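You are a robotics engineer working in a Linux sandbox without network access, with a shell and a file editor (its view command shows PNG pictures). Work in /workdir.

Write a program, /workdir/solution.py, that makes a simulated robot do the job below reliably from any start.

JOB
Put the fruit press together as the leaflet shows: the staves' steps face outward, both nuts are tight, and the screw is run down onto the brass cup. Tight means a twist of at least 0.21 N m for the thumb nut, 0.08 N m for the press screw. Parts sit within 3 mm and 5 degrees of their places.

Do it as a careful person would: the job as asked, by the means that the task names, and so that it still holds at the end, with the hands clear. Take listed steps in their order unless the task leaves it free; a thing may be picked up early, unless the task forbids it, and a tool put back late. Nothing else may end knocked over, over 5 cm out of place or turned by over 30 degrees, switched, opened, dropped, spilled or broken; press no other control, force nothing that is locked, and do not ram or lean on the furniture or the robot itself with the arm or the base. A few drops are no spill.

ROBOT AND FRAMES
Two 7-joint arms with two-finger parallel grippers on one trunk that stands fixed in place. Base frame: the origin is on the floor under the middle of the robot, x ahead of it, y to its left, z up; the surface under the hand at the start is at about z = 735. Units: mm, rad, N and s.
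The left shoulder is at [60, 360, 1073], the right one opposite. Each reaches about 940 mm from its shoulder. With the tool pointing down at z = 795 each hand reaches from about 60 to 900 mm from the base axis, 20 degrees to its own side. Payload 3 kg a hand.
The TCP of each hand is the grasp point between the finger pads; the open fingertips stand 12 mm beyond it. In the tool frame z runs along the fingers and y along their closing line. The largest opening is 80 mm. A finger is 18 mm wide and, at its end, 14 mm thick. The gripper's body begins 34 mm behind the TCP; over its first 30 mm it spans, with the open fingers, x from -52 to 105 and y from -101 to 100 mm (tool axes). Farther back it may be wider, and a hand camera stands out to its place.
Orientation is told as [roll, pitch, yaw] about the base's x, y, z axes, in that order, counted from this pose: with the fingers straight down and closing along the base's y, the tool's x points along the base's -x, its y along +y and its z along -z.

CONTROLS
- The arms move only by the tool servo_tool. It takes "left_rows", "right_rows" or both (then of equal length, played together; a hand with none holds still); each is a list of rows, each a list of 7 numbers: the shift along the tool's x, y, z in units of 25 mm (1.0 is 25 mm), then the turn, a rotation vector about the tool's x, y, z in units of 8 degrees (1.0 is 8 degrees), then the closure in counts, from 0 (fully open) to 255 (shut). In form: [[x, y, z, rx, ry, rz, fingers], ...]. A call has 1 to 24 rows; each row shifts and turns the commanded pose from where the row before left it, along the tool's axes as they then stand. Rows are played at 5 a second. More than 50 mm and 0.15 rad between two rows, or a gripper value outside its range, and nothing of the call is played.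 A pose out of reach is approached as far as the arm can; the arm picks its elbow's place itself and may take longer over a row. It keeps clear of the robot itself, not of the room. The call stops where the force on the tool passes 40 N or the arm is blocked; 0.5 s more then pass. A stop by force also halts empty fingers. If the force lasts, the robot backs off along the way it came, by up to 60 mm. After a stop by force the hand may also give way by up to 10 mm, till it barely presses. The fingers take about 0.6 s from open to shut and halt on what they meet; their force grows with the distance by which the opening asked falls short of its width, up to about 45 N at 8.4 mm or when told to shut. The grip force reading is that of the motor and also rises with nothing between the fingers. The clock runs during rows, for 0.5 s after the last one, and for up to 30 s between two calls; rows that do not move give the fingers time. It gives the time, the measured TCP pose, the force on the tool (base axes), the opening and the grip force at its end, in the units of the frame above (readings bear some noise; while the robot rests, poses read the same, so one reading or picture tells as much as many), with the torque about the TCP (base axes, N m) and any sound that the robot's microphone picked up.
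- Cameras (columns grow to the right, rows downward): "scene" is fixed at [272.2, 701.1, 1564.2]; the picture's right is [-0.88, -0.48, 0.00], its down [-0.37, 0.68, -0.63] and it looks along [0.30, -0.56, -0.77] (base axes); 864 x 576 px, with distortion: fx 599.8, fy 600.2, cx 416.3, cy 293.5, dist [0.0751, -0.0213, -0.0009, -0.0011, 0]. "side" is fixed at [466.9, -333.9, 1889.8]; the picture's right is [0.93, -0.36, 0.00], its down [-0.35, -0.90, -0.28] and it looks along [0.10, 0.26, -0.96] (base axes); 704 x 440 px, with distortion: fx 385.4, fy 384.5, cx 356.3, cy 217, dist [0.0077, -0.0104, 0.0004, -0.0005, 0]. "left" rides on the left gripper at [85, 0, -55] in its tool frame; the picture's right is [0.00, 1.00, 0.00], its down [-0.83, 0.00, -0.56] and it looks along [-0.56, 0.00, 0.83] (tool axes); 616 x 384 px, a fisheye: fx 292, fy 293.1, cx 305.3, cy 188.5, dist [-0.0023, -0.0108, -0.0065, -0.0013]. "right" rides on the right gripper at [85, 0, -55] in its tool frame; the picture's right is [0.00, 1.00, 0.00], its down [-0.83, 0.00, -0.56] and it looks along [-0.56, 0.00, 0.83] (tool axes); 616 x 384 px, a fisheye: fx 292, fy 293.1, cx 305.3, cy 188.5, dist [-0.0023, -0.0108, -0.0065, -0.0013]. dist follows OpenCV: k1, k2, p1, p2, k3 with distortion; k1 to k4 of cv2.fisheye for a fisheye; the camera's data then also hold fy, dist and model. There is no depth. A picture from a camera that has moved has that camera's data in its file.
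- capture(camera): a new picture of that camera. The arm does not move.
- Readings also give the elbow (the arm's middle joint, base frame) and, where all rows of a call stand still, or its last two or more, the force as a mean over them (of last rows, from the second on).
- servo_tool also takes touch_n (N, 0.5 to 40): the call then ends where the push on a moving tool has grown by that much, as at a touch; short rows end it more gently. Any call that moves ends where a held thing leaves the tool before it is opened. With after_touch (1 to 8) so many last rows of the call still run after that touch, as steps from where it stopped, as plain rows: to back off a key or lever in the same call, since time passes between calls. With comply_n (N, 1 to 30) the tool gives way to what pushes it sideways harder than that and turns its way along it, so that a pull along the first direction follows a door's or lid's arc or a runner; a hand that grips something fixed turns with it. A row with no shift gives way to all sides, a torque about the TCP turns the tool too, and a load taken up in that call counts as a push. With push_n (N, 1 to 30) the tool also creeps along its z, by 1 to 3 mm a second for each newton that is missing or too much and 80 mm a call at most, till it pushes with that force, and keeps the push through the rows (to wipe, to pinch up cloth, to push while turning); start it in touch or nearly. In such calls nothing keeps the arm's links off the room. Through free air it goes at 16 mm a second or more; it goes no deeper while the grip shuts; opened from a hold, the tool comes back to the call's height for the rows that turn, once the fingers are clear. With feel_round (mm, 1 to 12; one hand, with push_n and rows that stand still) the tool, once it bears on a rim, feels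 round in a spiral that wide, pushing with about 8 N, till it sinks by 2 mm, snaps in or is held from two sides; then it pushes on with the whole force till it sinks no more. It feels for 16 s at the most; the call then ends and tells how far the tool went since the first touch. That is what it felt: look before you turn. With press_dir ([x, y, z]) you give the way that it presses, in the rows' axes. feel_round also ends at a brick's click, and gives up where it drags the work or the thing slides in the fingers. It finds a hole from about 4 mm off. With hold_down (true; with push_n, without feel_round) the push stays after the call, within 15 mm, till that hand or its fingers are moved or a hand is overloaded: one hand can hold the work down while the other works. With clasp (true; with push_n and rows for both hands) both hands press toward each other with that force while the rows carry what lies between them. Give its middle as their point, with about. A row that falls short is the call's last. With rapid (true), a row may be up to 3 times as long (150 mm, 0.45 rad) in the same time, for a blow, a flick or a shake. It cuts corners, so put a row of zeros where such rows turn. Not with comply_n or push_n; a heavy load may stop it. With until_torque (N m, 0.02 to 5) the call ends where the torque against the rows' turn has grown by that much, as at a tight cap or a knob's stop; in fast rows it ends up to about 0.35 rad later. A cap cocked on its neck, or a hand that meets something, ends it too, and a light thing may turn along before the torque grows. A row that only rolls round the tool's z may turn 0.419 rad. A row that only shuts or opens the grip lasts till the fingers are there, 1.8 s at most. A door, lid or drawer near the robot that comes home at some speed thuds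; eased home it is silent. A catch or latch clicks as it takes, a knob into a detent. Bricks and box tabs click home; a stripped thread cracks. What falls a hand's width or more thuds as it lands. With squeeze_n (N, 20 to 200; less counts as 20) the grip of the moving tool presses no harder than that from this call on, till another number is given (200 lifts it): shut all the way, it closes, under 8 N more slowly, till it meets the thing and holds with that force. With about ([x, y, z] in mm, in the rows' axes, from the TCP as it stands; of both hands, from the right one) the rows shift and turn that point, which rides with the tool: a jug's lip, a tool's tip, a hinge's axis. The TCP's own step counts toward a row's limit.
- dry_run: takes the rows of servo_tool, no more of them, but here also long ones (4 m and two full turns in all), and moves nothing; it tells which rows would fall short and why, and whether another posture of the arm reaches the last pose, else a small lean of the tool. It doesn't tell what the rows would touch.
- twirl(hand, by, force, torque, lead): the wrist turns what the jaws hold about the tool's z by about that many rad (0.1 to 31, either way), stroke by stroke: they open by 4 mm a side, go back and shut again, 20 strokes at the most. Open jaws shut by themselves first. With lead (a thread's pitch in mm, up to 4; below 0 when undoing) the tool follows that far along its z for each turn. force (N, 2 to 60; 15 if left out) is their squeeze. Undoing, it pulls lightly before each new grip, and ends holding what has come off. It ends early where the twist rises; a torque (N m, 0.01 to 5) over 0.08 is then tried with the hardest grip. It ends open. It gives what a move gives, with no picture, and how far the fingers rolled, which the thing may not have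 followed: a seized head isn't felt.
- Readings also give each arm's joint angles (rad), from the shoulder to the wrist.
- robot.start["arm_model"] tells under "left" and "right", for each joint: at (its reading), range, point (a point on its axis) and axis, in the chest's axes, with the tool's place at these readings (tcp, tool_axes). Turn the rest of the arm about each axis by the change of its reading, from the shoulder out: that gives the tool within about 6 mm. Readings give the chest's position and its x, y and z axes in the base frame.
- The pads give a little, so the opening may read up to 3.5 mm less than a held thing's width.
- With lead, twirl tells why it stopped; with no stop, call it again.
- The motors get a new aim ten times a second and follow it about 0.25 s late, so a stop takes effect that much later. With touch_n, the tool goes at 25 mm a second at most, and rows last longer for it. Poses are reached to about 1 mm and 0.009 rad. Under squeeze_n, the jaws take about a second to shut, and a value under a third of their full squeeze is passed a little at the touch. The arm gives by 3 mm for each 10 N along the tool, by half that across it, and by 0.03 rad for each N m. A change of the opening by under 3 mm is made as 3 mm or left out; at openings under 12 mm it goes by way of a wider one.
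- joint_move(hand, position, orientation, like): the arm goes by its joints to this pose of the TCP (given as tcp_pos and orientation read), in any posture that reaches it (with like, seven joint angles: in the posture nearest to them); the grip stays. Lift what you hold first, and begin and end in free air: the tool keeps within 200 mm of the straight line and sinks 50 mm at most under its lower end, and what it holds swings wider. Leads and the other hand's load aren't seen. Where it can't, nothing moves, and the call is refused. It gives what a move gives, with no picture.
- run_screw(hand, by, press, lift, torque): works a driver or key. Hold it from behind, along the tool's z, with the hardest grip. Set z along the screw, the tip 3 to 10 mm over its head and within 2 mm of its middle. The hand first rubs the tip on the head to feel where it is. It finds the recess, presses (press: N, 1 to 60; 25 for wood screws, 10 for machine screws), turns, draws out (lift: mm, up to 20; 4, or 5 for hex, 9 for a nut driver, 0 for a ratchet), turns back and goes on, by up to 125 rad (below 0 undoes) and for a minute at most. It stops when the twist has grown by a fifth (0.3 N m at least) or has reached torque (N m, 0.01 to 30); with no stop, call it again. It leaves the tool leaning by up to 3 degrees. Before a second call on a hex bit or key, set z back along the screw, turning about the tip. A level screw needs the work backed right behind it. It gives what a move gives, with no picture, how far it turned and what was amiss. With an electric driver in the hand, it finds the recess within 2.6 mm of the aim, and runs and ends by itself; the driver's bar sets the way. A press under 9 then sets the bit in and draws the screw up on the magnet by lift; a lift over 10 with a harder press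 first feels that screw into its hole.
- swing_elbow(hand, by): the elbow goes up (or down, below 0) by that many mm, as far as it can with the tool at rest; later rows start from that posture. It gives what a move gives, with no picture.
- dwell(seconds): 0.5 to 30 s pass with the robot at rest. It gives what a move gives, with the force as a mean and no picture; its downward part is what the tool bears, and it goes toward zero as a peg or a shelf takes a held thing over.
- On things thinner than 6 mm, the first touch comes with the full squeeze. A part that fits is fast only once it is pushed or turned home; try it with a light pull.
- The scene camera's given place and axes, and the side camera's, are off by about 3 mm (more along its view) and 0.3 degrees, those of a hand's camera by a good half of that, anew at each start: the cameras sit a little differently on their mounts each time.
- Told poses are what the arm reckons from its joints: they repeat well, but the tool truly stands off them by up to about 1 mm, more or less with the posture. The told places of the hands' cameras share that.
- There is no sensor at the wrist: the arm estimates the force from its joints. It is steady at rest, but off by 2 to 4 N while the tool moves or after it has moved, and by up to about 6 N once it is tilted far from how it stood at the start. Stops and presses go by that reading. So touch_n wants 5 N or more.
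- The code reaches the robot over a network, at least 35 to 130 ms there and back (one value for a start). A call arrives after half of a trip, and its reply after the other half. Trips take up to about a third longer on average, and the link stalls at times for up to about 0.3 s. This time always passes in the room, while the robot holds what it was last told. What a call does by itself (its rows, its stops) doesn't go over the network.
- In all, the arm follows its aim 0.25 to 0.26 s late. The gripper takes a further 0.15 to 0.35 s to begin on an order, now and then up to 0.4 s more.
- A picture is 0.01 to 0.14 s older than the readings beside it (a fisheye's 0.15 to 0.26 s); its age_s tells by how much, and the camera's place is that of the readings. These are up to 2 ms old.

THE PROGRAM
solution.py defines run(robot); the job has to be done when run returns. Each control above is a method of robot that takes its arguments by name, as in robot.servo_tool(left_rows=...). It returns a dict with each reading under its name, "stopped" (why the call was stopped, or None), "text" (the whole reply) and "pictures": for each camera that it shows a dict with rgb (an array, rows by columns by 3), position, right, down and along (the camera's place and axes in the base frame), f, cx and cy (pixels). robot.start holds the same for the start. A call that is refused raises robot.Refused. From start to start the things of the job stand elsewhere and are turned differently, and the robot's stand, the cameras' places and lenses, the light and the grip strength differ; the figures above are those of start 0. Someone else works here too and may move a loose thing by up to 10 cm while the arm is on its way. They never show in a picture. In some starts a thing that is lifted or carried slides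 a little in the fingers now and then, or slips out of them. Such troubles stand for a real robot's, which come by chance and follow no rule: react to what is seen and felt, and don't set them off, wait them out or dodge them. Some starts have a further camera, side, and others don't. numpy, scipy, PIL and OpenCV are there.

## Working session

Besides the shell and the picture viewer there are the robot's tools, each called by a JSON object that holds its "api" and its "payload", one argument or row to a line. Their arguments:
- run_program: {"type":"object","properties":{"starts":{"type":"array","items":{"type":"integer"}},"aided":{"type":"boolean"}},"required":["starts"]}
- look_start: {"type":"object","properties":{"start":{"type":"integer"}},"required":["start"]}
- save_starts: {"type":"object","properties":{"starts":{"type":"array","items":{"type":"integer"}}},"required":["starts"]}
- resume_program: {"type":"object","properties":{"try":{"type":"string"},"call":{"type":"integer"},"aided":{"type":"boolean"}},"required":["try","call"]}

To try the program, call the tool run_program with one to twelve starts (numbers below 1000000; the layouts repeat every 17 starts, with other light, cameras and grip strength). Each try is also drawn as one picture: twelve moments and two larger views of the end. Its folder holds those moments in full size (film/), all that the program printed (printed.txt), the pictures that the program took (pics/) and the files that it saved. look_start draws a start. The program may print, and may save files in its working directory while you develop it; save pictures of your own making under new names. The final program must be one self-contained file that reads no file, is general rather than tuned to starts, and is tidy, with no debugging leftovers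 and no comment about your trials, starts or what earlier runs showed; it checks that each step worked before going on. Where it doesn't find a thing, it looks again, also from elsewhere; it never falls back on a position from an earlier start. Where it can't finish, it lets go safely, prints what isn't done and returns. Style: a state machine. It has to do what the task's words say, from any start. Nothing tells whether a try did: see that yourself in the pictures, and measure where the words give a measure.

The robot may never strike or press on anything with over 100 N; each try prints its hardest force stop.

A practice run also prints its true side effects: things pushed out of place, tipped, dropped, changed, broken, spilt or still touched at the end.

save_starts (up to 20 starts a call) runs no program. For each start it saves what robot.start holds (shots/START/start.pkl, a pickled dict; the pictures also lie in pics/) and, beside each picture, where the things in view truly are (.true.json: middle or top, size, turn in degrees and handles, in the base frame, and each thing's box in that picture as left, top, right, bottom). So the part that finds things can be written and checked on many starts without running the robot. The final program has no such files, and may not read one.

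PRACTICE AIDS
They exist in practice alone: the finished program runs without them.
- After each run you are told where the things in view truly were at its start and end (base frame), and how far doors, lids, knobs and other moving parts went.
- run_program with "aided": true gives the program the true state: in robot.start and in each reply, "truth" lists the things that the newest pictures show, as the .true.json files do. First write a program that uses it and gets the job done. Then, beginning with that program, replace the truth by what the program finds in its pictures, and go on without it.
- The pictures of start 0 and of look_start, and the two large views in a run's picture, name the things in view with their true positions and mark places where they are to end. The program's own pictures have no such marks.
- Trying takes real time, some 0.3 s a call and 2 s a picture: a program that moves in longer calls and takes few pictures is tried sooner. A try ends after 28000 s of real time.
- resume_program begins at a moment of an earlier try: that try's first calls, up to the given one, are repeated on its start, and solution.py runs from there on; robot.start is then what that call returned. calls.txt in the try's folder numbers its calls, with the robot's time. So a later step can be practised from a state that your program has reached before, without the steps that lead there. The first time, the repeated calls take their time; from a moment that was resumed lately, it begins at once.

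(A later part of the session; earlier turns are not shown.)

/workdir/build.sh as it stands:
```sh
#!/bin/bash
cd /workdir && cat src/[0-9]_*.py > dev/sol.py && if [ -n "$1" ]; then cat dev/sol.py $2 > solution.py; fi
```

```bash
cd /workdir && cat dev/resume.py dev/dbg.py; tail -30 runs/042_start128/log.txt; cat runs/042_start128/calls.txt | sed -n 25,45p
```

```text
import sys,pickle,base64,subprocess
run,n=sys.argv[1],int(sys.argv[2])
C=[c for c in pickle.load(open(f'/workdir/runs/{run}/events.pkl','rb'))['checks'] if c[0]<=n and (len(sys.argv)<4 or c[1]==sys.argv[3])][-1]
subprocess.run('./build.sh 1 dev/dbg.py',shell=True,cwd='/workdir')
open('/workdir/solution.py','a').write(f"\n_RESUME=({C[0]},{C[1]!r},{base64.b64encode(C[2])!r})\n")
if len(sys.argv)>4: open('/workdir/solution.py','a').write(open(sys.argv[4]).read())
print('resume',run,'call',C[0],C[1],len(C[2]))


# ---- debug tail
import pickle, io, time as _time, traceback, base64, zlib
np.set_printoptions(precision=2, suppress=True, linewidth=250)
_log = open('log.txt', 'w', buffering=1); _looks = []; _events = []; _checks = []
def L(*a): print(*a, file=_log)
_n = [0]; _RESUME = None
def _f(v, d=1): return '[' + ' '.join('%.*f' % (d, x) for x in v) + ']'
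_call = Arm.call
def call(self, control, **a):
    r = _call(self, control, **a); rd = self.readings; _n[0] += 1
    rows = a.get(self.side + '_rows'); o = ' '.join('%s=%s' % (k, v) for k, v in a.items() if not k.endswith('_rows') and k not in ('hand', 'press_dir'))
    extra = [l.replace('the force on the tool changed by as much as was asked', 'TOUCH').split('; the commanded')[0][:200] for l in rd['text'].split('\n') if not l.startswith(('left_', 'right_', 'time', 'chest', 'stops so', 'left joints allow', 'right joints allow'))]
    s = stance(self.pose, self.easy_yaw(self.pose) + self.wound)
    L('  #%d t%.0f %s %s %s' % (_n[0], rd['time'], self.side[0], len(rows) if rows else control, o), _f(s), 'F' + _f(self.reading('wrist_force')), 'Tz', self.reading('ft_torque')[2], 'w', self.opening, 'q3 %.0f' % math.degrees(self.reading('joint angles')[2]) if abs(self.reading('joint angles')[2]) > .7 else '', '|'.join(extra))
    return r
Arm.call = call
_cc = Arm.can_carry
def can_carry(self, a, b):
    real = self.robot
    class R:
        def dry_run(_, **k):
            r = real.dry_run(**k); _n[0] += 1
            if _n[0] < 30 or any('short' in x for x in r): L('  #%d dry' % _n[0], len(list(k.values())[0]), [x[:300] for x in r['text'].split('\n') if not x.startswith(('left_', 'right_', 'time', 'chest'))])
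            return r
    self.robot = R()
    try: return _cc(self, a, b)
    finally: self.robot = real
Arm.can_carry = can_carry
_look = Arm.look
def look(self):
    real = self.robot; got = {}
    class R:
        def capture(_, **k): got.update(real.capture(**k)); return got
    self.robot = R()
    try: v = _look(self)
    finally: self.robot = real
    _n[0] += 1; v.n = _n[0]; v.side = self.side; v.w = self.opening
    T = got.get('truth') or []; v.truth = T['things'] if isinstance(T, dict) else T
    _looks.append(dict(n=v.n, side=v.side, w=v.w, pose=v.pose, truth=v.truth)); return v
Arm.look = look
_locate = Assembly.locate
def locate(self, thing, views, spread, *a, **k):
    b = thing.pose; m = _locate(self, thing, views, spread, *a, **k)
    if len(views) < 5:
        L('    @%d %s%s m%.2f' % (views[-1].n, thing.name, '(held)' * thing.held, m), _f(untwist(inv(b) @ thing.pose)), '->', _f(untwist(thing.pose)) if thing.held else _f(np.r_[thing.pose[:3, 3], heading(thing.pose)]))
        ld = [a.load for a in self.arms if a.load]
        _events.append(dict(n=[v.n for v in views], side=views[0].side, w=views[0].w, pose=views[0].pose, mount=views[0].mount.pose, name=thing.name, held=thing.held, before=b, after=thing.pose, m=m,
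            grip=self.plan.grip.pose if self.plan else None, load=(ld[0].name, ld[0].pose) if ld else None, things=[(t.name, t.pose) for t in self.things if t is not thing]))
    return m
Assembly.locate = locate
def _true(t, views):
    m = apply(t.pose, t.shape.middle); c = [np.array(x['centre']) - m for v in views for x in v.truth if t.name.split()[-1] in x['name'] and 'rack' not in x['name']]
    return 'true' + _f(min(c, key=norm), 0) if c else ''
_identify = identify; _inhunt = [0]; _rated = []
def identify(thing, guesses, views, others, *a):
    b = thing.pose; guesses = list(guesses); R = [(_identify(thing, [g], views, others, *a), thing.pose) for g in guesses]
    m, thing.pose = max(R, key=lambda r: r[0]); _rated[:] = [round(r[0], 2) for r in R]
    if not _inhunt[0]:
        L('    @%d identify %s m%.2f' % (views[-1].n, thing.name, m), _f(untwist(inv(b) @ thing.pose)), _true(thing, views), _f(_rated, 2))
        _events.append(dict(n=[v.n for v in views], side=views[0].side, w=views[0].w, pose=views[0].pose, mount=views[0].mount.pose, name=thing.name, held=False, before=b, after=thing.pose, m=m, grip=None, load=None, things=[]))
    return m
_hunt = Hunt.run
def hunt(self, hints):
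    _inhunt[0] = 1; r = _hunt(self, hints); _inhunt[0] = 0; t = self.thing; views = self.views
    L('    @%d HUNT%d %s r%.2f' % (views[0].n, len(views), t.name, r), _f(apply(t.pose, t.shape.middle), 0), _true(t, views), 'lean %.0f' % lean(t.pose), _f(t.pose[2, :3], 1), _f(_rated, 2))
    _events.append(dict(n=[v.n for v in views], side=views[0].side, w=views[0].w, pose=views[0].pose, mount=views[0].mount.pose, name=t.name, held=False, before=t.pose, after=t.pose, m=r, grip=None, load=None, things=[(o.name, o.pose) for o in self.others], hunt=True, region=self.region))
    return r
Hunt.run = hunt
def _shared(robot):
    d = {'robot': robot, **{'shape' + k: v for k, v in SHAPES.items()}, **{k: v for k, v in globals().items() if isinstance(v, type) and v.__module__ == Arm.__module__}}
    for s in STEPS:
        d['step' + s.name] = s
        d.update({'grip%s%d' % (s.name, i): g for i, g in enumerate(s.grips)})
    return d
def _dump(A):
    ids = {id(v): k for k, v in _shared(A.robot).items()}
    class P(pickle.Pickler):
        def persistent_id(self, o):
            if isinstance(o, View): return 'view'
            return ids.get(id(o))
    rd = A.arms[0].readings; keep = {k: rd.pop(k) for k in ('pictures', 'truth') if k in rd}
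    f = io.BytesIO(); P(f).dump(A.__dict__); rd.update(keep); return zlib.compress(f.getvalue())
def _wrap(name):
    f = getattr(Assembly, name)
    def g(self):
        L(name.upper(), 'after #%d cpu %.0f' % (_n[0], _time.process_time()))
        _checks.append((_n[0], name.upper(), _dump(self)))
        try: r = f(self)
        except Setback as e: L('  !!!', e); raise
        except Exception as e: L('  !!! ERROR', traceback.format_exc()); raise
        if name == 'choose' and r is State.REACH:
            p = self.plan; L('=====', p.part.name, p.arm.side, 'grip', _f(stance(p.grip.pose, 0)), p.grip.kind, 'seat', _f(untwist(p.seat), 0))
        if name == 'calibrate':
            for a in self.arms: L('  mount', _f(untwist(inv(CAMERA) @ a.mount.pose), 2))
            for t in self.things: L('  ', t.name, _f(np.r_[t.pose[:3, 3], heading(t.pose)]))
        return r
    setattr(Assembly, name, g)
for _s in State:
    if _s is not State.DONE: _wrap(_s.name.lower())
def run(robot):
    state = State.SURVEY
    if _RESUME:
        _n[0], name, blob = _RESUME; state = State[name]; sh = _shared(robot)
        class U(pickle.Unpickler):
            def persistent_load(self, k): return sh.get(k)
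        robot.start.setdefault('arm_model', {s: dict(point=[[0, 0, 0]]) for s in ('left', 'right')})
        A = Assembly(robot); A.__dict__.update(U(io.BytesIO(zlib.decompress(base64.b64decode(blob)))).load())
        A.overview = []
        for a in A.arms: a.__dict__.update({k: v for k, v in Arm(robot, a.side, {}).__dict__.items() if k not in a.__dict__})
    else: A = Assembly(robot)
    if _RESUME:
        def once(): del A.survey; return state
        A.survey = once
    try: A.run()
    except Exception: traceback.print_exc(); L(traceback.format_exc())
    pickle.dump(dict(events=_events, looks=_looks, checks=_checks, things=[(t.name, t.pose) for t in A.things], mounts={a.side: a.mount.pose for a in A.arms}), open('events.pkl', 'wb'))
    print('time', A.arms[0].readings['time'], 'cpu', round(_time.process_time()))
  #59 t195 l 7  [625.0 149.9 1110.1 -14.9 -0.0 9.9] F[2.3 -0.8 1.5] Tz 0.06 w 80.0  
    @51 HUNT8 stave r0.30 [555 177 790]  lean 7 [0.1 0.0 1.0] [0.30 0.28 0.21 0.24 0.29 0.25 0.23 0.24]
EXAMINE after #61 cpu 185
  #62 t227 r 8  [399.9 -559.3 1130.4 0.2 -0.2 -0.0] F[-0.8 -0.3 -0.9] Tz -0.03 w 28.1  
  #63 t232 l 24  [554.6 176.0 894.6 -170.5 0.3 -0.1] F[0.4 -0.7 0.5] Tz 0.11 w 80.0 q3 48 
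  #64 t233 l 2  [554.6 176.1 894.7 -170.5 0.3 -0.1] F[0.3 -0.8 0.6] Tz 0.1 w 80.0 q3 48 
  #66 t239 l 24  [554.5 177.8 875.3 -65.3 0.1 0.1] F[-0.3 -1.4 0.2] Tz 0.06 w 80.0  
  #67 t240 l 1  [554.4 177.8 875.3 -65.4 0.1 0.1] F[-0.4 -1.3 0.2] Tz 0.04 w 80.0  
  #69 t244 l 18  [554.4 176.8 923.4 39.6 0.0 -0.1] F[0.2 -1.9 -0.3] Tz -0.03 w 80.0  
    @65 HUNT3 stave r0.27 [547 168 800]  lean 161 [0.3 -0.2 -0.9] [0.27 0.24 0.18 0.19 0.16 0.16 0.19 0.19]
SEARCH after #70 cpu 209
  #71 t271 l 13  [399.5 560.0 1129.8 0.3 0.1 0.2] F[0.7 -0.9 0.7] Tz 0.08 w 80.0  
  #72 t275 l 13  [590.1 429.3 1110.5 29.6 -0.2 9.9] F[0.1 -1.1 -0.8] Tz 0.09 w 80.0  
  #75 t277 l 7  [370.5 428.9 1130.9 30.3 0.1 15.3] F[0.9 -1.2 0.3] Tz 0.03 w 80.0  
  #78 t279 l 9  [369.1 150.0 1129.6 29.8 -0.1 14.8] F[0.8 -1.3 0.3] Tz -0.06 w 80.0  
  #81 t281 l 7  [590.3 151.4 1109.9 30.0 -0.0 10.3] F[-0.5 0.0 0.1] Tz 0.03 w 80.0  
    @73 HUNT8 stave r0.30 [537 184 761]  lean 72 [0.1 0.9 0.3] [0.30 0.27 0.13 0.12 0.22 0.13 0.19 0.08]
EXAMINE after #83 cpu 260
  #84 t314 r 8  [399.1 -559.7 1129.4 -0.3 0.1 -0.2] F[0.8 -0.5 -1.2] Tz -0.01 w 28.1  
  #85 t319 l 24  [546.2 179.3 910.5 -141.6 -0.1 1.7] F[0.1 -1.2 1.3] Tz -0.14 w 80.0  
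  #86 t321 l 6  [538.3 184.0 877.5 -169.8 0.2 0.2] F[1.9 -1.0 0.6] Tz 0.06 w 80.0  
  #88 t325 l 17  [537.6 183.5 877.0 -65.4 -0.1 0.2] F[-2.0 -2.5 -1.2] Tz 0.05 w 80.0  
  #90 t329 l 17  [537.9 184.2 872.7 39.7 0.0 -0.1] F[0.1 -1.4 -0.6] Tz 0.12 w 80.0  
    @87 HUNT3 stave r0.21 [605 194 766]  lean 101 [-1.0 -0.0 -0.2] [0.21 0.18 0.08 0.06 0.04 0.14 0.04 0.08]
SEARCH after #91 cpu 283
SET_DOWN after #91 cpu 283
GIVE_UP after #91 cpu 283
  #92 t352 l 1  [537.4 183.7 872.8 39.6 -0.0 -0.1] F[-1.3 0.0 -1.1] Tz 0.09 w 24.1  
  #93 t354 l 5  [537.4 183.7 917.4 39.6 -0.0 -0.1] F[-0.6 0.2 -0.4] Tz -0.03 w 24.1  
  #94 t357 l 13  [399.1 559.3 1130.0 0.1 0.1 -0.1] F[0.5 0.3 -0.8] Tz 0.02 w 24.1  
25 87.4 s capture
26 87.6 s dry_run
27 90.4 s servo_tool
28 90.4 s capture
29 92.0 s servo_tool
30 93.3 s servo_tool
31 94.2 s servo_tool
32 95.6 s dwell
33 96.8 s servo_tool
34 98.4 s servo_tool
35 98.4 s capture
36 101.8 s servo_tool
37 101.9 s capture
38 104.7 s servo_tool
39 104.7 s capture
40 109.1 s servo_tool
41 109.2 s capture
42 142.7 s servo_tool
43 142.8 s capture
44 146.9 s servo_tool
45 147.0 s capture
```

```bash
cd /workdir && python3 dev/resume.py 042_start128 34 SEARCH
```

```text
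resume 042_start128 call 34 SEARCH 4339
```

{"api": "resume_program", "payload": {
  "try": "042_start128",
  "call": 34
}}

```text
start 128: the program ran to its end; ended at 1367 s after 468 calls; force stops 0; side effects: none; picture: runs/043_start128/film.png
truly, at the start (base frame, mm): press base middle [604.0, -22.0, 837.0], turned -91.0 degrees; stave middle [478.0, 274.0, 793.0], turned -102.0 degrees; stave middle [467.0, 223.0, 793.0], turned -102.0 degrees; stave middle [519.0, 265.0, 793.0], turned -102.0 degrees; stave middle [508.0, 214.0, 793.0], turned -102.0 degrees; stave middle [560.0, 256.0, 793.0], turned -102.0 degrees; stave middle [549.0, 205.0, 793.0], turned -102.0 degrees; stave middle [601.0, 247.0, 793.0], turned -102.0 degrees; stave middle [590.0, 196.0, 793.0], turned -102.0 degrees; stave middle [642.0, 238.0, 793.0], turned -102.0 degrees; stave middle [631.0, 187.0, 793.0], turned -102.0 degrees; wide hoop middle [570.0, 476.0, 743.0], turned -96.0 degrees; narrow hoop middle [846.0, 381.0, 743.0], turned -4.0 degrees; pressing plate middle [460.0, -234.0, 771.0], turned 40.0 degrees; thrust cup middle [447.0, -347.0, 743.0], turned -93.0 degrees; press beam middle [783.0, -114.0, 748.0], turned 98.0 degrees
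truly, at the end (base frame, mm): press base middle [603.0, -22.0, 837.0], turned -91.0 degrees; stave middle [630.0, -75.0, 830.0], turned 17.0 degrees; stave middle [567.0, -54.0, 830.0], turned -55.0 degrees; stave middle [569.0, 12.0, 830.0], turned -127.0 degrees; stave middle [597.0, 31.0, 830.0], turned -163.0 degrees; stave middle [558.0, -21.0, 830.0], turned -91.0 degrees; stave middle [632.0, 31.0, 830.0], turned 159.0 degrees; stave middle [669.0, -23.0, 830.0], turned 89.0 degrees; stave middle [659.0, 10.0, 830.0], turned 124.0 degrees; stave middle [658.0, -56.0, 830.0], turned 53.0 degrees; stave middle [595.0, -75.0, 830.0], turned -19.0 degrees; wide hoop middle [614.0, -22.0, 806.0], turned 179.0 degrees; narrow hoop middle [614.0, -22.0, 870.0], turned -1.0 degrees; pressing plate middle [615.0, -22.0, 834.0], turned 84.0 degrees; thrust cup middle [615.0, -22.0, 866.0], turned -83.0 degrees; press beam middle [613.0, -22.0, 920.0], turned -91.0 degrees
Found the stave again
ALIGN: the stave has slid in the fingers
ALIGN: the beam has slid in the fingers
ALIGN: the nut has slid in the fingers
The nut is tight: 0.50 N m
The nut is tight: 0.64 N m
The screw is tight: 0.31 N m
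The press is put together
time 1367.0 cpu 211
```

View /workdir/runs/043_start128/film.png

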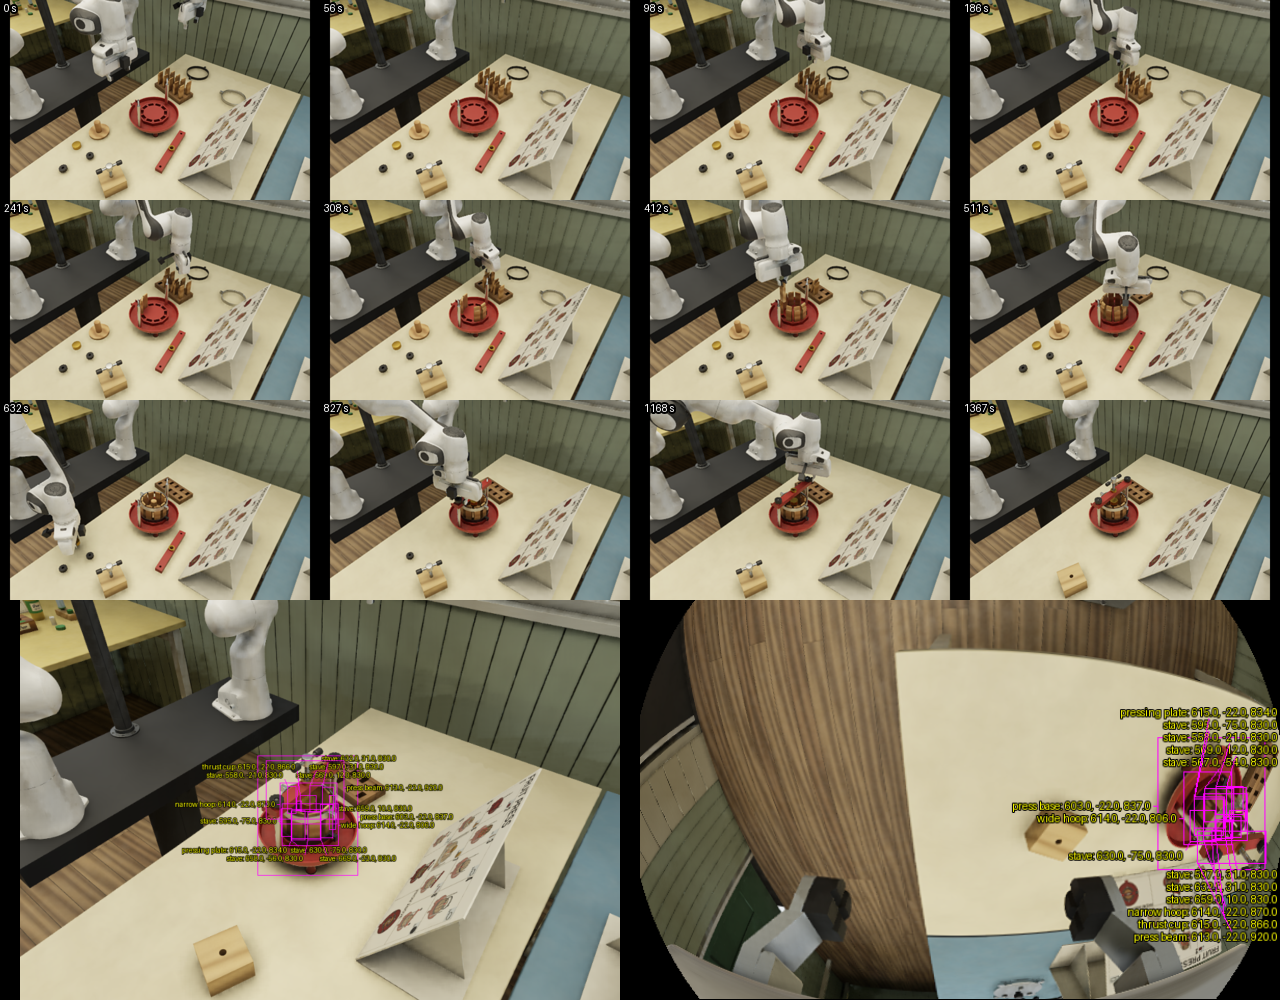

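```bash
cd /workdir && head -60 runs/043_start128/log.txt | cut -c1-200
```

```text
SEARCH after #34 cpu 1
  #36 t102 l 14  [452.6 235.3 1014.5 -17.4 -0.1 10.0] F[-0.2 -1.4 0.1] Tz 0.15 w 80.0  
  #38 t105 l 11  [461.0 197.3 1014.7 42.2 0.2 9.8] F[0.1 -0.9 0.3] Tz -0.01 w 80.0  
  #40 t109 l 19  [480.6 262.7 1015.4 -77.4 -0.0 9.8] F[0.9 -1.0 -0.4] Tz 0.07 w 80.0  
    @41 rack m0.70 [0.1 -0.2 0.0 0.0 0.0 0.1] -> [553.9 230.5 735.0 167.7]
    @41 rack m0.70 [-0.0 0.0 0.0 0.0 0.0 0.0] -> [553.9 230.5 735.0 167.7]
    @41 stave m0.20 [0.0 -0.0 0.0 -0.0 -0.0 0.0] -> [547.4 205.7 814.9 168.1]
    @35 HUNT4 stave r0.66 [577 199 811]  lean 13 [0.2 -0.0 1.0] [0.66 0.44 0.23 0.19 0.49 0.50 0.19 0.18]
EXAMINE after #41 cpu 38
  #42 t143 l 15  [577.3 199.1 876.4 -167.3 -0.3 0.1] F[0.1 -1.6 0.8] Tz 0.06 w 80.0  
  #44 t147 l 17  [577.1 199.6 876.2 -62.2 0.1 -0.2] F[2.3 0.1 0.9] Tz 0.0 w 80.0  
  #46 t151 l 17  [577.3 199.9 876.2 42.5 -0.1 0.1] F[-2.4 -0.7 1.1] Tz -0.02 w 80.0  
    @43 HUNT3 stave r0.42 [577 200 811]  lean 14 [0.2 0.0 1.0] [0.42 0.32 0.13 0.13 0.33 0.33 0.12 0.13]
CHOOSE after #47 cpu 72
===== stave left grip [-3.0 -1.0 96.9 90.0 0.0 -10.0] () seat [33 -45 45 0 0 -54]
REACH after #47 cpu 74
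  #48 t186 l 24  [469.0 223.1 884.7 -100.3 -0.1 -10.2] F[0.3 -1.0 0.0] Tz 0.03 w 24.1  
    @49 stave m0.68 [-0.8 -0.2 0.0 0.0 0.0 -1.1] -> [466.7 223.2 743.0 168.4]
GRASP after #50 cpu 74
  #51 t190 l 11 touch_n=8 [470.2 224.2 840.0 -101.6 -0.1 -9.7] F[0.0 -0.4 0.6] Tz 0.0 w 24.1  
    @52 stave m0.62 [0.2 -0.5 0.0 0.0 0.0 -0.4] -> [466.6 223.8 743.0 168.0]
  #53 t191 l 1  [470.1 224.2 840.0 -101.6 -0.1 -9.7] F[-0.2 -0.4 0.7] Tz 0.02 w 7.2  
CARRY after #53 cpu 74
  #54 t192 l 4  [469.9 224.4 864.3 -101.6 -0.1 -9.7] F[0.3 -0.4 -1.3] Tz 0.03 w 7.2  
  #55 t197 l 19  [569.2 -51.5 912.8 -55.4 -0.0 -10.2] F[-0.1 -0.9 0.5] Tz -0.09 w 7.2  
ALIGN after #55 cpu 74
  #57 t198 l 3  [571.5 -41.4 917.2 -55.5 -0.0 -10.2] F[0.7 -0.6 -0.8] Tz -0.04 w 7.2  
    @58 stave(held) m0.72 [-1.2 -0.0 0.9 -0.4 -0.3 -0.3] -> [-1.2 -0.0 0.9 -0.4 -0.3 -0.3]
    @58 base m0.78 [-0.1 -0.2 0.0 0.0 0.0 0.0] -> [613.6 -22.2 734.6 -91.1]
    @58 base m0.80 [-0.1 -0.1 0.4 0.0 0.0 -0.0] -> [613.5 -22.1 735.0 -91.2]
INSERT after #58 cpu 75
  #59 t201 l 7 touch_n=10 [568.4 -50.1 900.1 -55.4 -0.1 -9.7] F[-0.9 -2.3 -0.8] Tz 0.05 w 7.2  
  #60 t204 l 11 touch_n=6 [569.0 -50.5 877.2 -55.5 -0.6 -9.7] F[-0.5 -1.0 0.1] Tz -0.02 w 7.2  stopped in row 11 (left hand): TOUCH
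RELEASE after #60 cpu 75
  #61 t205 l 1  [569.0 -50.4 877.1 -55.5 -0.6 -9.7] F[-0.5 -1.1 0.1] Tz -0.04 w 24.1  
  #62 t206 l 5  [568.9 -50.5 922.3 -55.4 -0.5 -9.7] F[2.1 0.1 -0.4] Tz -0.12 w 24.1  
CHECK after #62 cpu 75
    @63 stave m0.62 [-0.3 -0.4 -0.0 -0.0 0.4 -0.4] -> [567.5 -53.9 779.6 -145.5]
CHOOSE after #63 cpu 75
===== stave left grip [-3.0 -1.0 96.9 90.0 0.0 -10.0] () seat [-0 -56 45 -0 -0 -90]
REACH after #63 cpu 76
  #64 t211 l 13  [561.9 256.0 883.9 -102.1 0.2 -10.2] F[-0.6 -2.2 0.4] Tz -0.05 w 24.1  
    @65 stave m0.51 [-0.6 -1.3 0.0 0.0 0.0 -0.3] -> [559.9 256.8 743.0 167.6]
GRASP after #66 cpu 77
  #67 t214 l 11 touch_n=8 [563.5 256.6 840.5 -102.0 -0.2 -9.8] F[0.0 -0.3 -0.6] Tz 0.02 w 24.1  
    @68 stave m0.58 [0.2 0.6 0.0 0.0 0.0 0.6] -> [559.6 256.2 743.0 168.2]
  #69 t215 l 1  [563.4 256.5 840.6 -102.5 -0.2 -9.8] F[0.1 -1.4 -1.2] Tz -0.01 w 7.2  
CARRY after #69 cpu 77
  #70 t217 l 4  [563.2 256.4 864.4 -102.5 -0.2 -9.8] F[-0.1 -0.6 0.6] Tz 0.02 w 7.2  
  #71 t220 l 13  [560.5 -19.8 994.7 -90.9 0.0 -10.1] F[0.7 -0.4 -0.7] Tz 0.07 w 7.2  
ALIGN after #71 cpu 77
  #73 t221 l 3  [569.1 -11.8 993.4 -90.9 0.0 -10.1] F[1.7 -0.5 -0.3] Tz 0.1 w 7.2  
    @74 stave(held) m0.74 [-0.9 -0.1 1.3 -0.2 -0.2 0.1] -> [-0.9 -0.1 1.3 -0.2 -0.2 0.1]
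    @74 base m0.79 [-0.0 -0.4 0.0 0.0 0.0 0.0] -> [613.1 -22.1 735.0 -91.1]
    @74 base m0.80 [0.1 0.1 -0.3 0.0 0.0 -0.0] -> [613.2 -22.2 734.7 -91.1]
INSERT after #74 cpu 77
  #75 t227 l 23 touch_n=10 [560.5 -19.7 899.4 -90.9 -0.3 -9.7] F[-0.3 0.0 1.5] Tz -0.05 w 7.0  
  #76 t230 l 11 touch_n=6 [560.4 -19.3 879.2 -91.3 -0.0 -9.9] F[1.7 -0.3 1.2] Tz 0.04 w 7.2  stopped in row 11 (left hand): TOUCH
  #77 t231 l 4 touch_n=6 [560.8 -19.3 879.2 -91.3 -0.2 -9.9] F[-0.5 -0.8 -0.1] Tz 0.08 w 7.2  stopped in row 4 (left hand): TOUCH
RELEASE after #77 cpu 77
```

```bash
cd /workdir && cat src/1_geometry.py src/2_shapes.py
```

```text
"""Put the fruit press together.

The hand cameras survey the table and are calibrated on the press base. A state
machine then fetches the parts in the leaflet's order, measures each one before
the grasp and again in the fingers, sets it in its place by touch and checks
it. Last it tightens the nuts and runs the screw down onto the cup.

Lengths are in mm, angles in degrees, poses are 4 x 4 matrices.
"""
import itertools
import math
import operator
from collections import Counter
from contextlib import suppress
from dataclasses import dataclass, field, replace
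from enum import Enum, auto

import cv2
import numpy as np
from scipy.optimize import linear_sum_assignment
from scipy.spatial.transform import Rotation

TABLE = 735.0
UP = np.array([0.0, 0.0, 1.0])
FINGERS_DOWN = np.diag([-1.0, 1.0, -1.0, 1.0])
inv = np.linalg.inv
norm = np.linalg.norm
first = operator.itemgetter(0)


# ---------------------------------------------------------------- geometry

def unit(vector):
    return vector / norm(vector)


def across(vector, axis):
    """The direction of the vector's part that is square to the unit axis."""
    return unit(vector - (vector @ axis) * axis)


def frame(x=0.0, y=0.0, z=0.0, yaw=0.0, pitch=0.0, roll=0.0):
    pose = np.eye(4)
    pose[:3, :3] = Rotation.from_euler("ZYX", [yaw, pitch, roll], degrees=True).as_matrix()
    pose[:3, 3] = x, y, z
    return pose


def hand_frame(x=0.0, y=0.0, z=0.0, yaw=0.0, tilt=0.0):
    """Tool pose with the fingers down; a positive tilt lifts the camera."""
    return frame(x, y, z, yaw, tilt) @ FINGERS_DOWN


def twist(six):
    """Pose of a shift and a rotation vector."""
    pose = np.eye(4)
    pose[:3, :3] = cv2.Rodrigues(np.radians(np.asarray(six[3:], float)))[0]
    pose[:3, 3] = six[:3]
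    return pose


def untwist(pose):
    return np.r_[pose[:3, 3], np.degrees(Rotation.from_matrix(pose[:3, :3]).as_rotvec())]


def apply(pose, points):
    return points @ pose[:3, :3].T + pose[:3, 3]


def apply_all(poses, points):
    return points @ poses[:, :3, :3].swapaxes(1, 2) + poses[:, None, :3, 3]


def shifted(pose, by):
    pose = pose.copy()
    pose[:3, 3] += by
    return pose


def at_height(pose, z):
    return shifted(pose, (z - pose[2, 3]) * UP)


def heading(pose):
    """The turn about the vertical that is left once the lean is taken out."""
    return math.degrees(math.atan2(pose[1, 0] - pose[0, 1], pose[0, 0] + pose[1, 1]))


def lean(pose):
    """The angle between the pose's z and the vertical."""
    return math.degrees(math.acos(np.clip(pose[2, 2], -1, 1)))


def wrap(angle, period=360.0):
    return (angle + period / 2) % period - period / 2


def apart(a, b):
    """Level distance between two poses."""
    return norm(a[:2, 3] - b[:2, 3])


def differ(a, b, shift, turn):
    change = untwist(inv(a) @ b)
    return norm(change[:3]) > shift or norm(change[3:]) > turn


@dataclass
class Solid:
    """A box, or a rod along its own z that may have a bore."""
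    pose: np.ndarray
    half: np.ndarray
    colour: str = ""
    round: bool = False
    bore: float = 0.0
    sharp: bool = True      # whether its edges are used for measuring

    def moved(self, pose):
        return Solid(pose @ self.pose, self.half, self.colour, self.round, self.bore, self.sharp)

    def distance(self, points):
        """Signed distance of the points from the surface."""
        p = np.abs((points - self.pose[:3, 3]) @ self.pose[:3, :3])
        if self.round:
            r = np.hypot(p[..., 0], p[..., 1])
            a = b = np.maximum(r - self.half[0], self.bore - r if self.bore else -np.inf)
            b = np.minimum(b, 0)
        else:
            a, b = p[..., 0] - self.half[0], p[..., 1] - self.half[1]
        c = p[..., 2] - self.half[2]
        outside = np.sqrt(sum(np.maximum(v, 0) ** 2 for v in (a, b, c)))
        return outside + np.minimum(np.maximum(np.maximum(a, b), c), 0)

    def hides(self, points, eye, grow):
        """Whether the solid, grown by so much, lies between each point and the eye."""
        start = (points - self.pose[:3, 3]) @ self.pose[:3, :3]
        ray = (eye - points) @ self.pose[:3, :3]
        length = norm(ray, axis=1)
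        ray = ray / length[:, None] + 1e-9
        half = self.half + grow
        a, b = (-half - start) / ray, (half - start) / ray
        enter = np.maximum(np.minimum(a, b).max(axis=1), 0)
        leave = np.minimum(np.maximum(a, b).min(axis=1), length)
        if not self.round:
            return leave - enter > 0.3
        level = (ray[:, :2] ** 2).sum(axis=1)
        nearest = -(start[:, :2] * ray[:, :2]).sum(axis=1) / level
        miss = ((start[:, :2] + nearest[:, None] * ray[:, :2]) ** 2).sum(axis=1)

        def chord(radius):
            span = np.sqrt(np.maximum(max(radius, 0) ** 2 - miss, 0) / level)
            return np.maximum(np.minimum(leave, nearest + span)
                              - np.maximum(enter, nearest - span), 0)

        return chord(half[0]) - (chord(self.bore - grow) if self.bore else 0) > 0.3

    def edges(self, eye):
        """Samples of the rims, corners and outline, as seen from the eye."""
        x, y, z = self.half
        if self.round:
            rims = [circle(r, h) for r in (x, self.bore) if r for h in (-z, z)]
            ex, ey, _ = apply(inv(self.pose), eye)
            if math.hypot(ex, ey) > x:
                spread = math.acos(x / math.hypot(ex, ey))
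                for angle in math.atan2(ey, ex) + np.array([-spread, spread]):
                    foot = x * math.cos(angle), x * math.sin(angle)
                    rims.append(line((*foot, -z), (*foot, z)))
            return move_edges(self.pose, np.vstack(rims))
        corners = list(itertools.product((-x, x), (-y, y), (-z, z)))
        return move_edges(self.pose, np.vstack([
            line(a, b) for a, b in itertools.combinations(corners, 2)
            if np.count_nonzero(np.subtract(a, b)) == 1]))


def box(x, y, z, colour="", at=np.eye(4), sharp=True):
    """A box between the pairs of bounds; a single number stands for a centred size."""
    bounds = np.array([(-v / 2, v / 2) if np.isscalar(v) else v for v in (x, y, z)], float)
    return Solid(at @ frame(*bounds.mean(axis=1)), np.ptp(bounds, axis=1) / 2, colour, sharp=sharp)


def rod(radius, z, colour="", at=np.eye(4), bore=0.0, sharp=True):
    half = np.array([radius, radius, abs(z[1] - z[0]) / 2])
    return Solid(at @ frame(z=(z[0] + z[1]) / 2), half, colour, True, bore, sharp)


def surface(solids, pitch):
    """Points all over the solids, about so far apart."""
    points = []
    for solid in solids:
        axes = (np.linspace(-h, h, math.ceil(2 * h / pitch) + 1) for h in solid.half)
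        grid = np.stack(np.meshgrid(*axes), axis=-1).reshape(-1, 3)
        grid = grid[(np.abs(grid) > solid.half - 1e-6).any(axis=1)]
        if solid.round:
            radius = norm(grid[:, :2], axis=1, keepdims=True) + 1e-9
            grid[:, :2] *= np.clip(radius, solid.bore, solid.half[0]) / radius
        points.append(apply(solid.pose, grid))
    return np.vstack(points)


# An edge sample is a point, a direction and a sign: +1 where the picture is
# brighter on the edge's left, -1 on its right, 0 where that is not known.

def line(a, b, sign=0, pitch=2.5):
    a, b = np.array(a, float), np.array(b, float)
    length = norm(b - a)
    count = int(np.clip(length / pitch, 2, 24))
    trim = min(0.3, 1.8 / length)
    along = np.linspace(trim, 1 - trim, count)[:, None]
    return np.hstack([a + along * (b - a), np.tile([*(b - a) / length, sign], (count, 1))])


def outline(corners, sign=0, pitch=2.5):
    return np.vstack([line(a, b, sign, pitch) for a, b in zip(corners, corners[1:])])


def circle(radius, z, sign=0):
    angle = np.linspace(0, 2 * math.pi, int(np.clip(radius * 2.5, 16, 72)), endpoint=False)
    c, s, one = np.cos(angle), np.sin(angle), np.ones_like(angle)
    return np.stack([radius * c, radius * s, z * one, -s, c, 0 * one, sign * one], axis=1)


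def move_edges(pose, edges):
    return np.hstack([apply(pose, edges[:, :3]), edges[:, 3:6] @ pose[:3, :3].T, edges[:, 6:]])


@dataclass
class Shape:
    """Solids and further edges, about an origin under the middle."""
    solids: list
    marks: np.ndarray = field(default_factory=lambda: np.zeros((0, 7)))
    period: float = 360.0       # the turn that leaves it alike; 0 for a round thing
    alone: bool = False         # whether bare table is to be seen all round it

    @property
    def middle(self):
        corners = surface(self.solids, 100)
        return (corners.min(axis=0) + corners.max(axis=0)) / 2

    def moved(self, pose):
        return Shape([solid.moved(pose) for solid in self.solids], move_edges(pose, self.marks))


@dataclass(eq=False)
class Thing:
    """A shape at a pose: in the base frame, or in the tool's while it is held."""
    name: str
    shape: Shape
    pose: np.ndarray
    held: bool = False
    strayed: bool = False       # whether it has fallen, and so may lie any way up

    def solids(self):
        return [solid.moved(self.pose) for solid in self.shape.solids]

    @property
    def middle(self):
        return frame(*apply(self.pose, self.shape.middle))

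    def rested(self):
        """Its pose if it were tipped to lie flat on the table."""
        axis = self.pose[:3, np.argmax(np.abs(self.pose[2, :3]))]
        tip, _ = Rotation.align_vectors([UP], [axis * np.sign(axis[2])])
        pose = self.middle @ twist([0, 0, 0, *tip.as_rotvec(True)]) @ inv(self.middle) @ self.pose
        return shifted(pose, (TABLE - apply(pose, surface(self.shape.solids, 8))[:, 2].min()) * UP)

    def level_off(self):
        """Take it to stand squarely on the table if it nearly does."""
        if self.name.endswith("hoop") and lean(self.pose) > 90:
            self.pose = self.pose @ frame(z=2 * self.shape.middle[2], roll=180)
        if lean(self.pose) < 6 and abs(self.pose[2, 3] - TABLE) < 4:
            self.pose, self.strayed = self.rested(), False


# ---------------------------------------------------------------- the things

POST = 98.0             # from the base's axis, along its x; the spout points along its -y
RING = 56.0             # the pockets' distance from the axis
FLOOR = 63.0            # heights above the table: the basket's floor
SHOULDER = 172.0        # and the posts' shoulders
POCKETS = [frame(yaw=18 + 36 * k) @ frame(x=RING, z=45) for k in range(10)]
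SLOTS = [frame(42 * i, 26 * j, 8) for i in range(-2, 3) for j in (-1, 1)]
LEVEL_X = frame(pitch=90)


def base_shape():
    solids = [rod(117.7, (45, 60.9), "red", bore=113.7, sharp=False),
              rod(116, (25, 45), "red", sharp=False),
              rod(70, (45, FLOOR), "red", sharp=False),
              box(36, (-138, -116), (38, 55), "red", sharp=False)]
    for x in (-POST, POST):
        solids += [rod(7.2, (45, SHOULDER), at=frame(x)), rod(3.9, (SHOULDER, 204), at=frame(x))]
    mouth = outline([(7.3 * a, 13.3 * b, FLOOR - 45)
                     for a, b in ((-1, -1), (1, -1), (1, 1), (-1, 1), (-1, -1))], -1, 4)
    marks = [move_edges(pocket, mouth) for pocket in POCKETS]
    return Shape(solids, np.vstack([*marks, circle(117.7, 60.9), circle(113.7, 60.9)]))


def leaflet_shape():
    board = frame(pitch=30)
    drawings = [rod(radius, (-0.5, 0), "print", board @ frame(0, y, z) @ LEVEL_X, sharp=False)
                for y, z, radius in ((-125, 52, 31), (26, 50, 27), (151, 215, 20))]
    return Shape([box((0, 5), 420, (8, 307), at=board),
                  box((0, 165), 420, (0, 5), sharp=False),
                  box((50, 130), 280, (0, 85), sharp=False), *drawings])


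def stave_shape():
    """The step faces +x; the tongue is chamfered on that side."""
    profile = [(-7, 82), (-7, 100), (-2, 100), (1, 94), (1, 82)]
    marks = [outline([(x, y, z) for x, z in profile]) for y in (-12.9, 12.9)]
    marks += [line((x, -13, z), (x, 13, z)) for x, z in profile[1:]]
    return Shape([box(13.8, 25.8, (0, 82), "wood"),
                  box((-7, 1), 25.8, (82, 94), "wood", sharp=False),
                  box((-7, -2), 25.8, (94, 100), "wood", sharp=False)], np.vstack(marks))


def hoop_shape(radius, colour):
    lugs = [box((radius, radius + 16), 9.8, (0, 16.3), colour, frame(yaw=a)) for a in (0, 180)]
    return Shape([rod(radius, (0, 16.3), colour, bore=radius - 2.4), *lugs], period=180, alone=True)


def beam_shape():
    holes = [move_edges(frame(x), circle(4.7, 18, -1)) for x in (-POST, POST)]
    return Shape([box(227.4, 29.7, (0, 18), "red"), rod(13.45, (18, 26.1), "brass", bore=7.9)],
                 np.vstack(holes), period=180, alone=True)


def nut_shape():
    """A head with twelve ribs on a narrow collar."""
    angle = np.radians(np.arange(0, 360, 5))
    rim = (14.8 + 0.55 * np.cos(12 * angle))[:, None] * np.c_[np.cos(angle), np.sin(angle)]
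    along = np.roll(rim, -1, axis=0) - np.roll(rim, 1, axis=0)
    along /= norm(along, axis=1)[:, None]
    rims = [np.c_[rim, np.full(len(rim), z), along, np.zeros((len(rim), 2))] for z in (5, 16.9)]
    return Shape([rod(14.5, (5, 16.9), "dark", sharp=False), rod(8, (0, 5), sharp=False)],
                 np.vstack([*rims, circle(4.6, 16.9, -1), circle(4.6, 0)]), period=30, alone=True)


def screw_shape():
    bar = frame(z=109) @ LEVEL_X
    return Shape([rod(5.6, (0, 99.3), "steel"), rod(11.7, (99.3, 117.8), "steel"),
                  rod(4.2, (-27, 27), at=bar), rod(7.5, (27, 44), "dark", bar),
                  rod(7.5, (-44, -27), "dark", bar)], period=180)


SHAPES = {
    "base": base_shape(),
    "leaflet": leaflet_shape(),
    "rack": Shape([box(208, 103, (0, 25), "brown")], period=180),
    "block": Shape([box(85, 85, (0, 50), "wood")], period=90),
    "stave": stave_shape(),
    "wide hoop": hoop_shape(68.3, "dark"),
    "narrow hoop": hoop_shape(62.2, "steel"),
    "plate": Shape([rod(46.3, (0, 10.5), "wood"), rod(13.9, (10.5, 70), "wood")], period=0,
                   alone=True),
    "cup": Shape([rod(17.8, (0, 17), "brass")], circle(14.4, 0), period=0, alone=True),
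    "beam": beam_shape(),
    "nut": nut_shape(),
    "screw": screw_shape(),
}
FULL_RACK = Shape(SHAPES["rack"].solids
                  + [box(13.8, 25.8, (17, 82), "wood", slot) for slot in SLOTS]
                  + [box(13.8, 25.8, (82, 100), "wood", slot, sharp=False) for slot in SLOTS],
                  period=180)


def finger_shape(opening):
    """The fingers in the tool frame, with the edges of their dark pads."""
    solids, marks = [], []
    for side in (1, -1):
        inner, front, back = (side * (opening / 2 + d) for d in (0, 9.35, 8.0))
        solids += [box(18, sorted((inner, inner + side * 14)), (-6, 9.5), sharp=False),
                   box(20, sorted((back, inner + side * 25)), (-36, -4), sharp=False)]
        marks += [outline([(8.84, inner + side, 9.3), (8.84, front, 9.3), (8.84, front, -6)],
                          side, 1.3),
                  outline([(8.84, back, -6), (-7.9, back, -6), (-7.9, inner + side, -6)],
                          side, 1.3)]
    return Shape(solids, np.vstack(marks))
```

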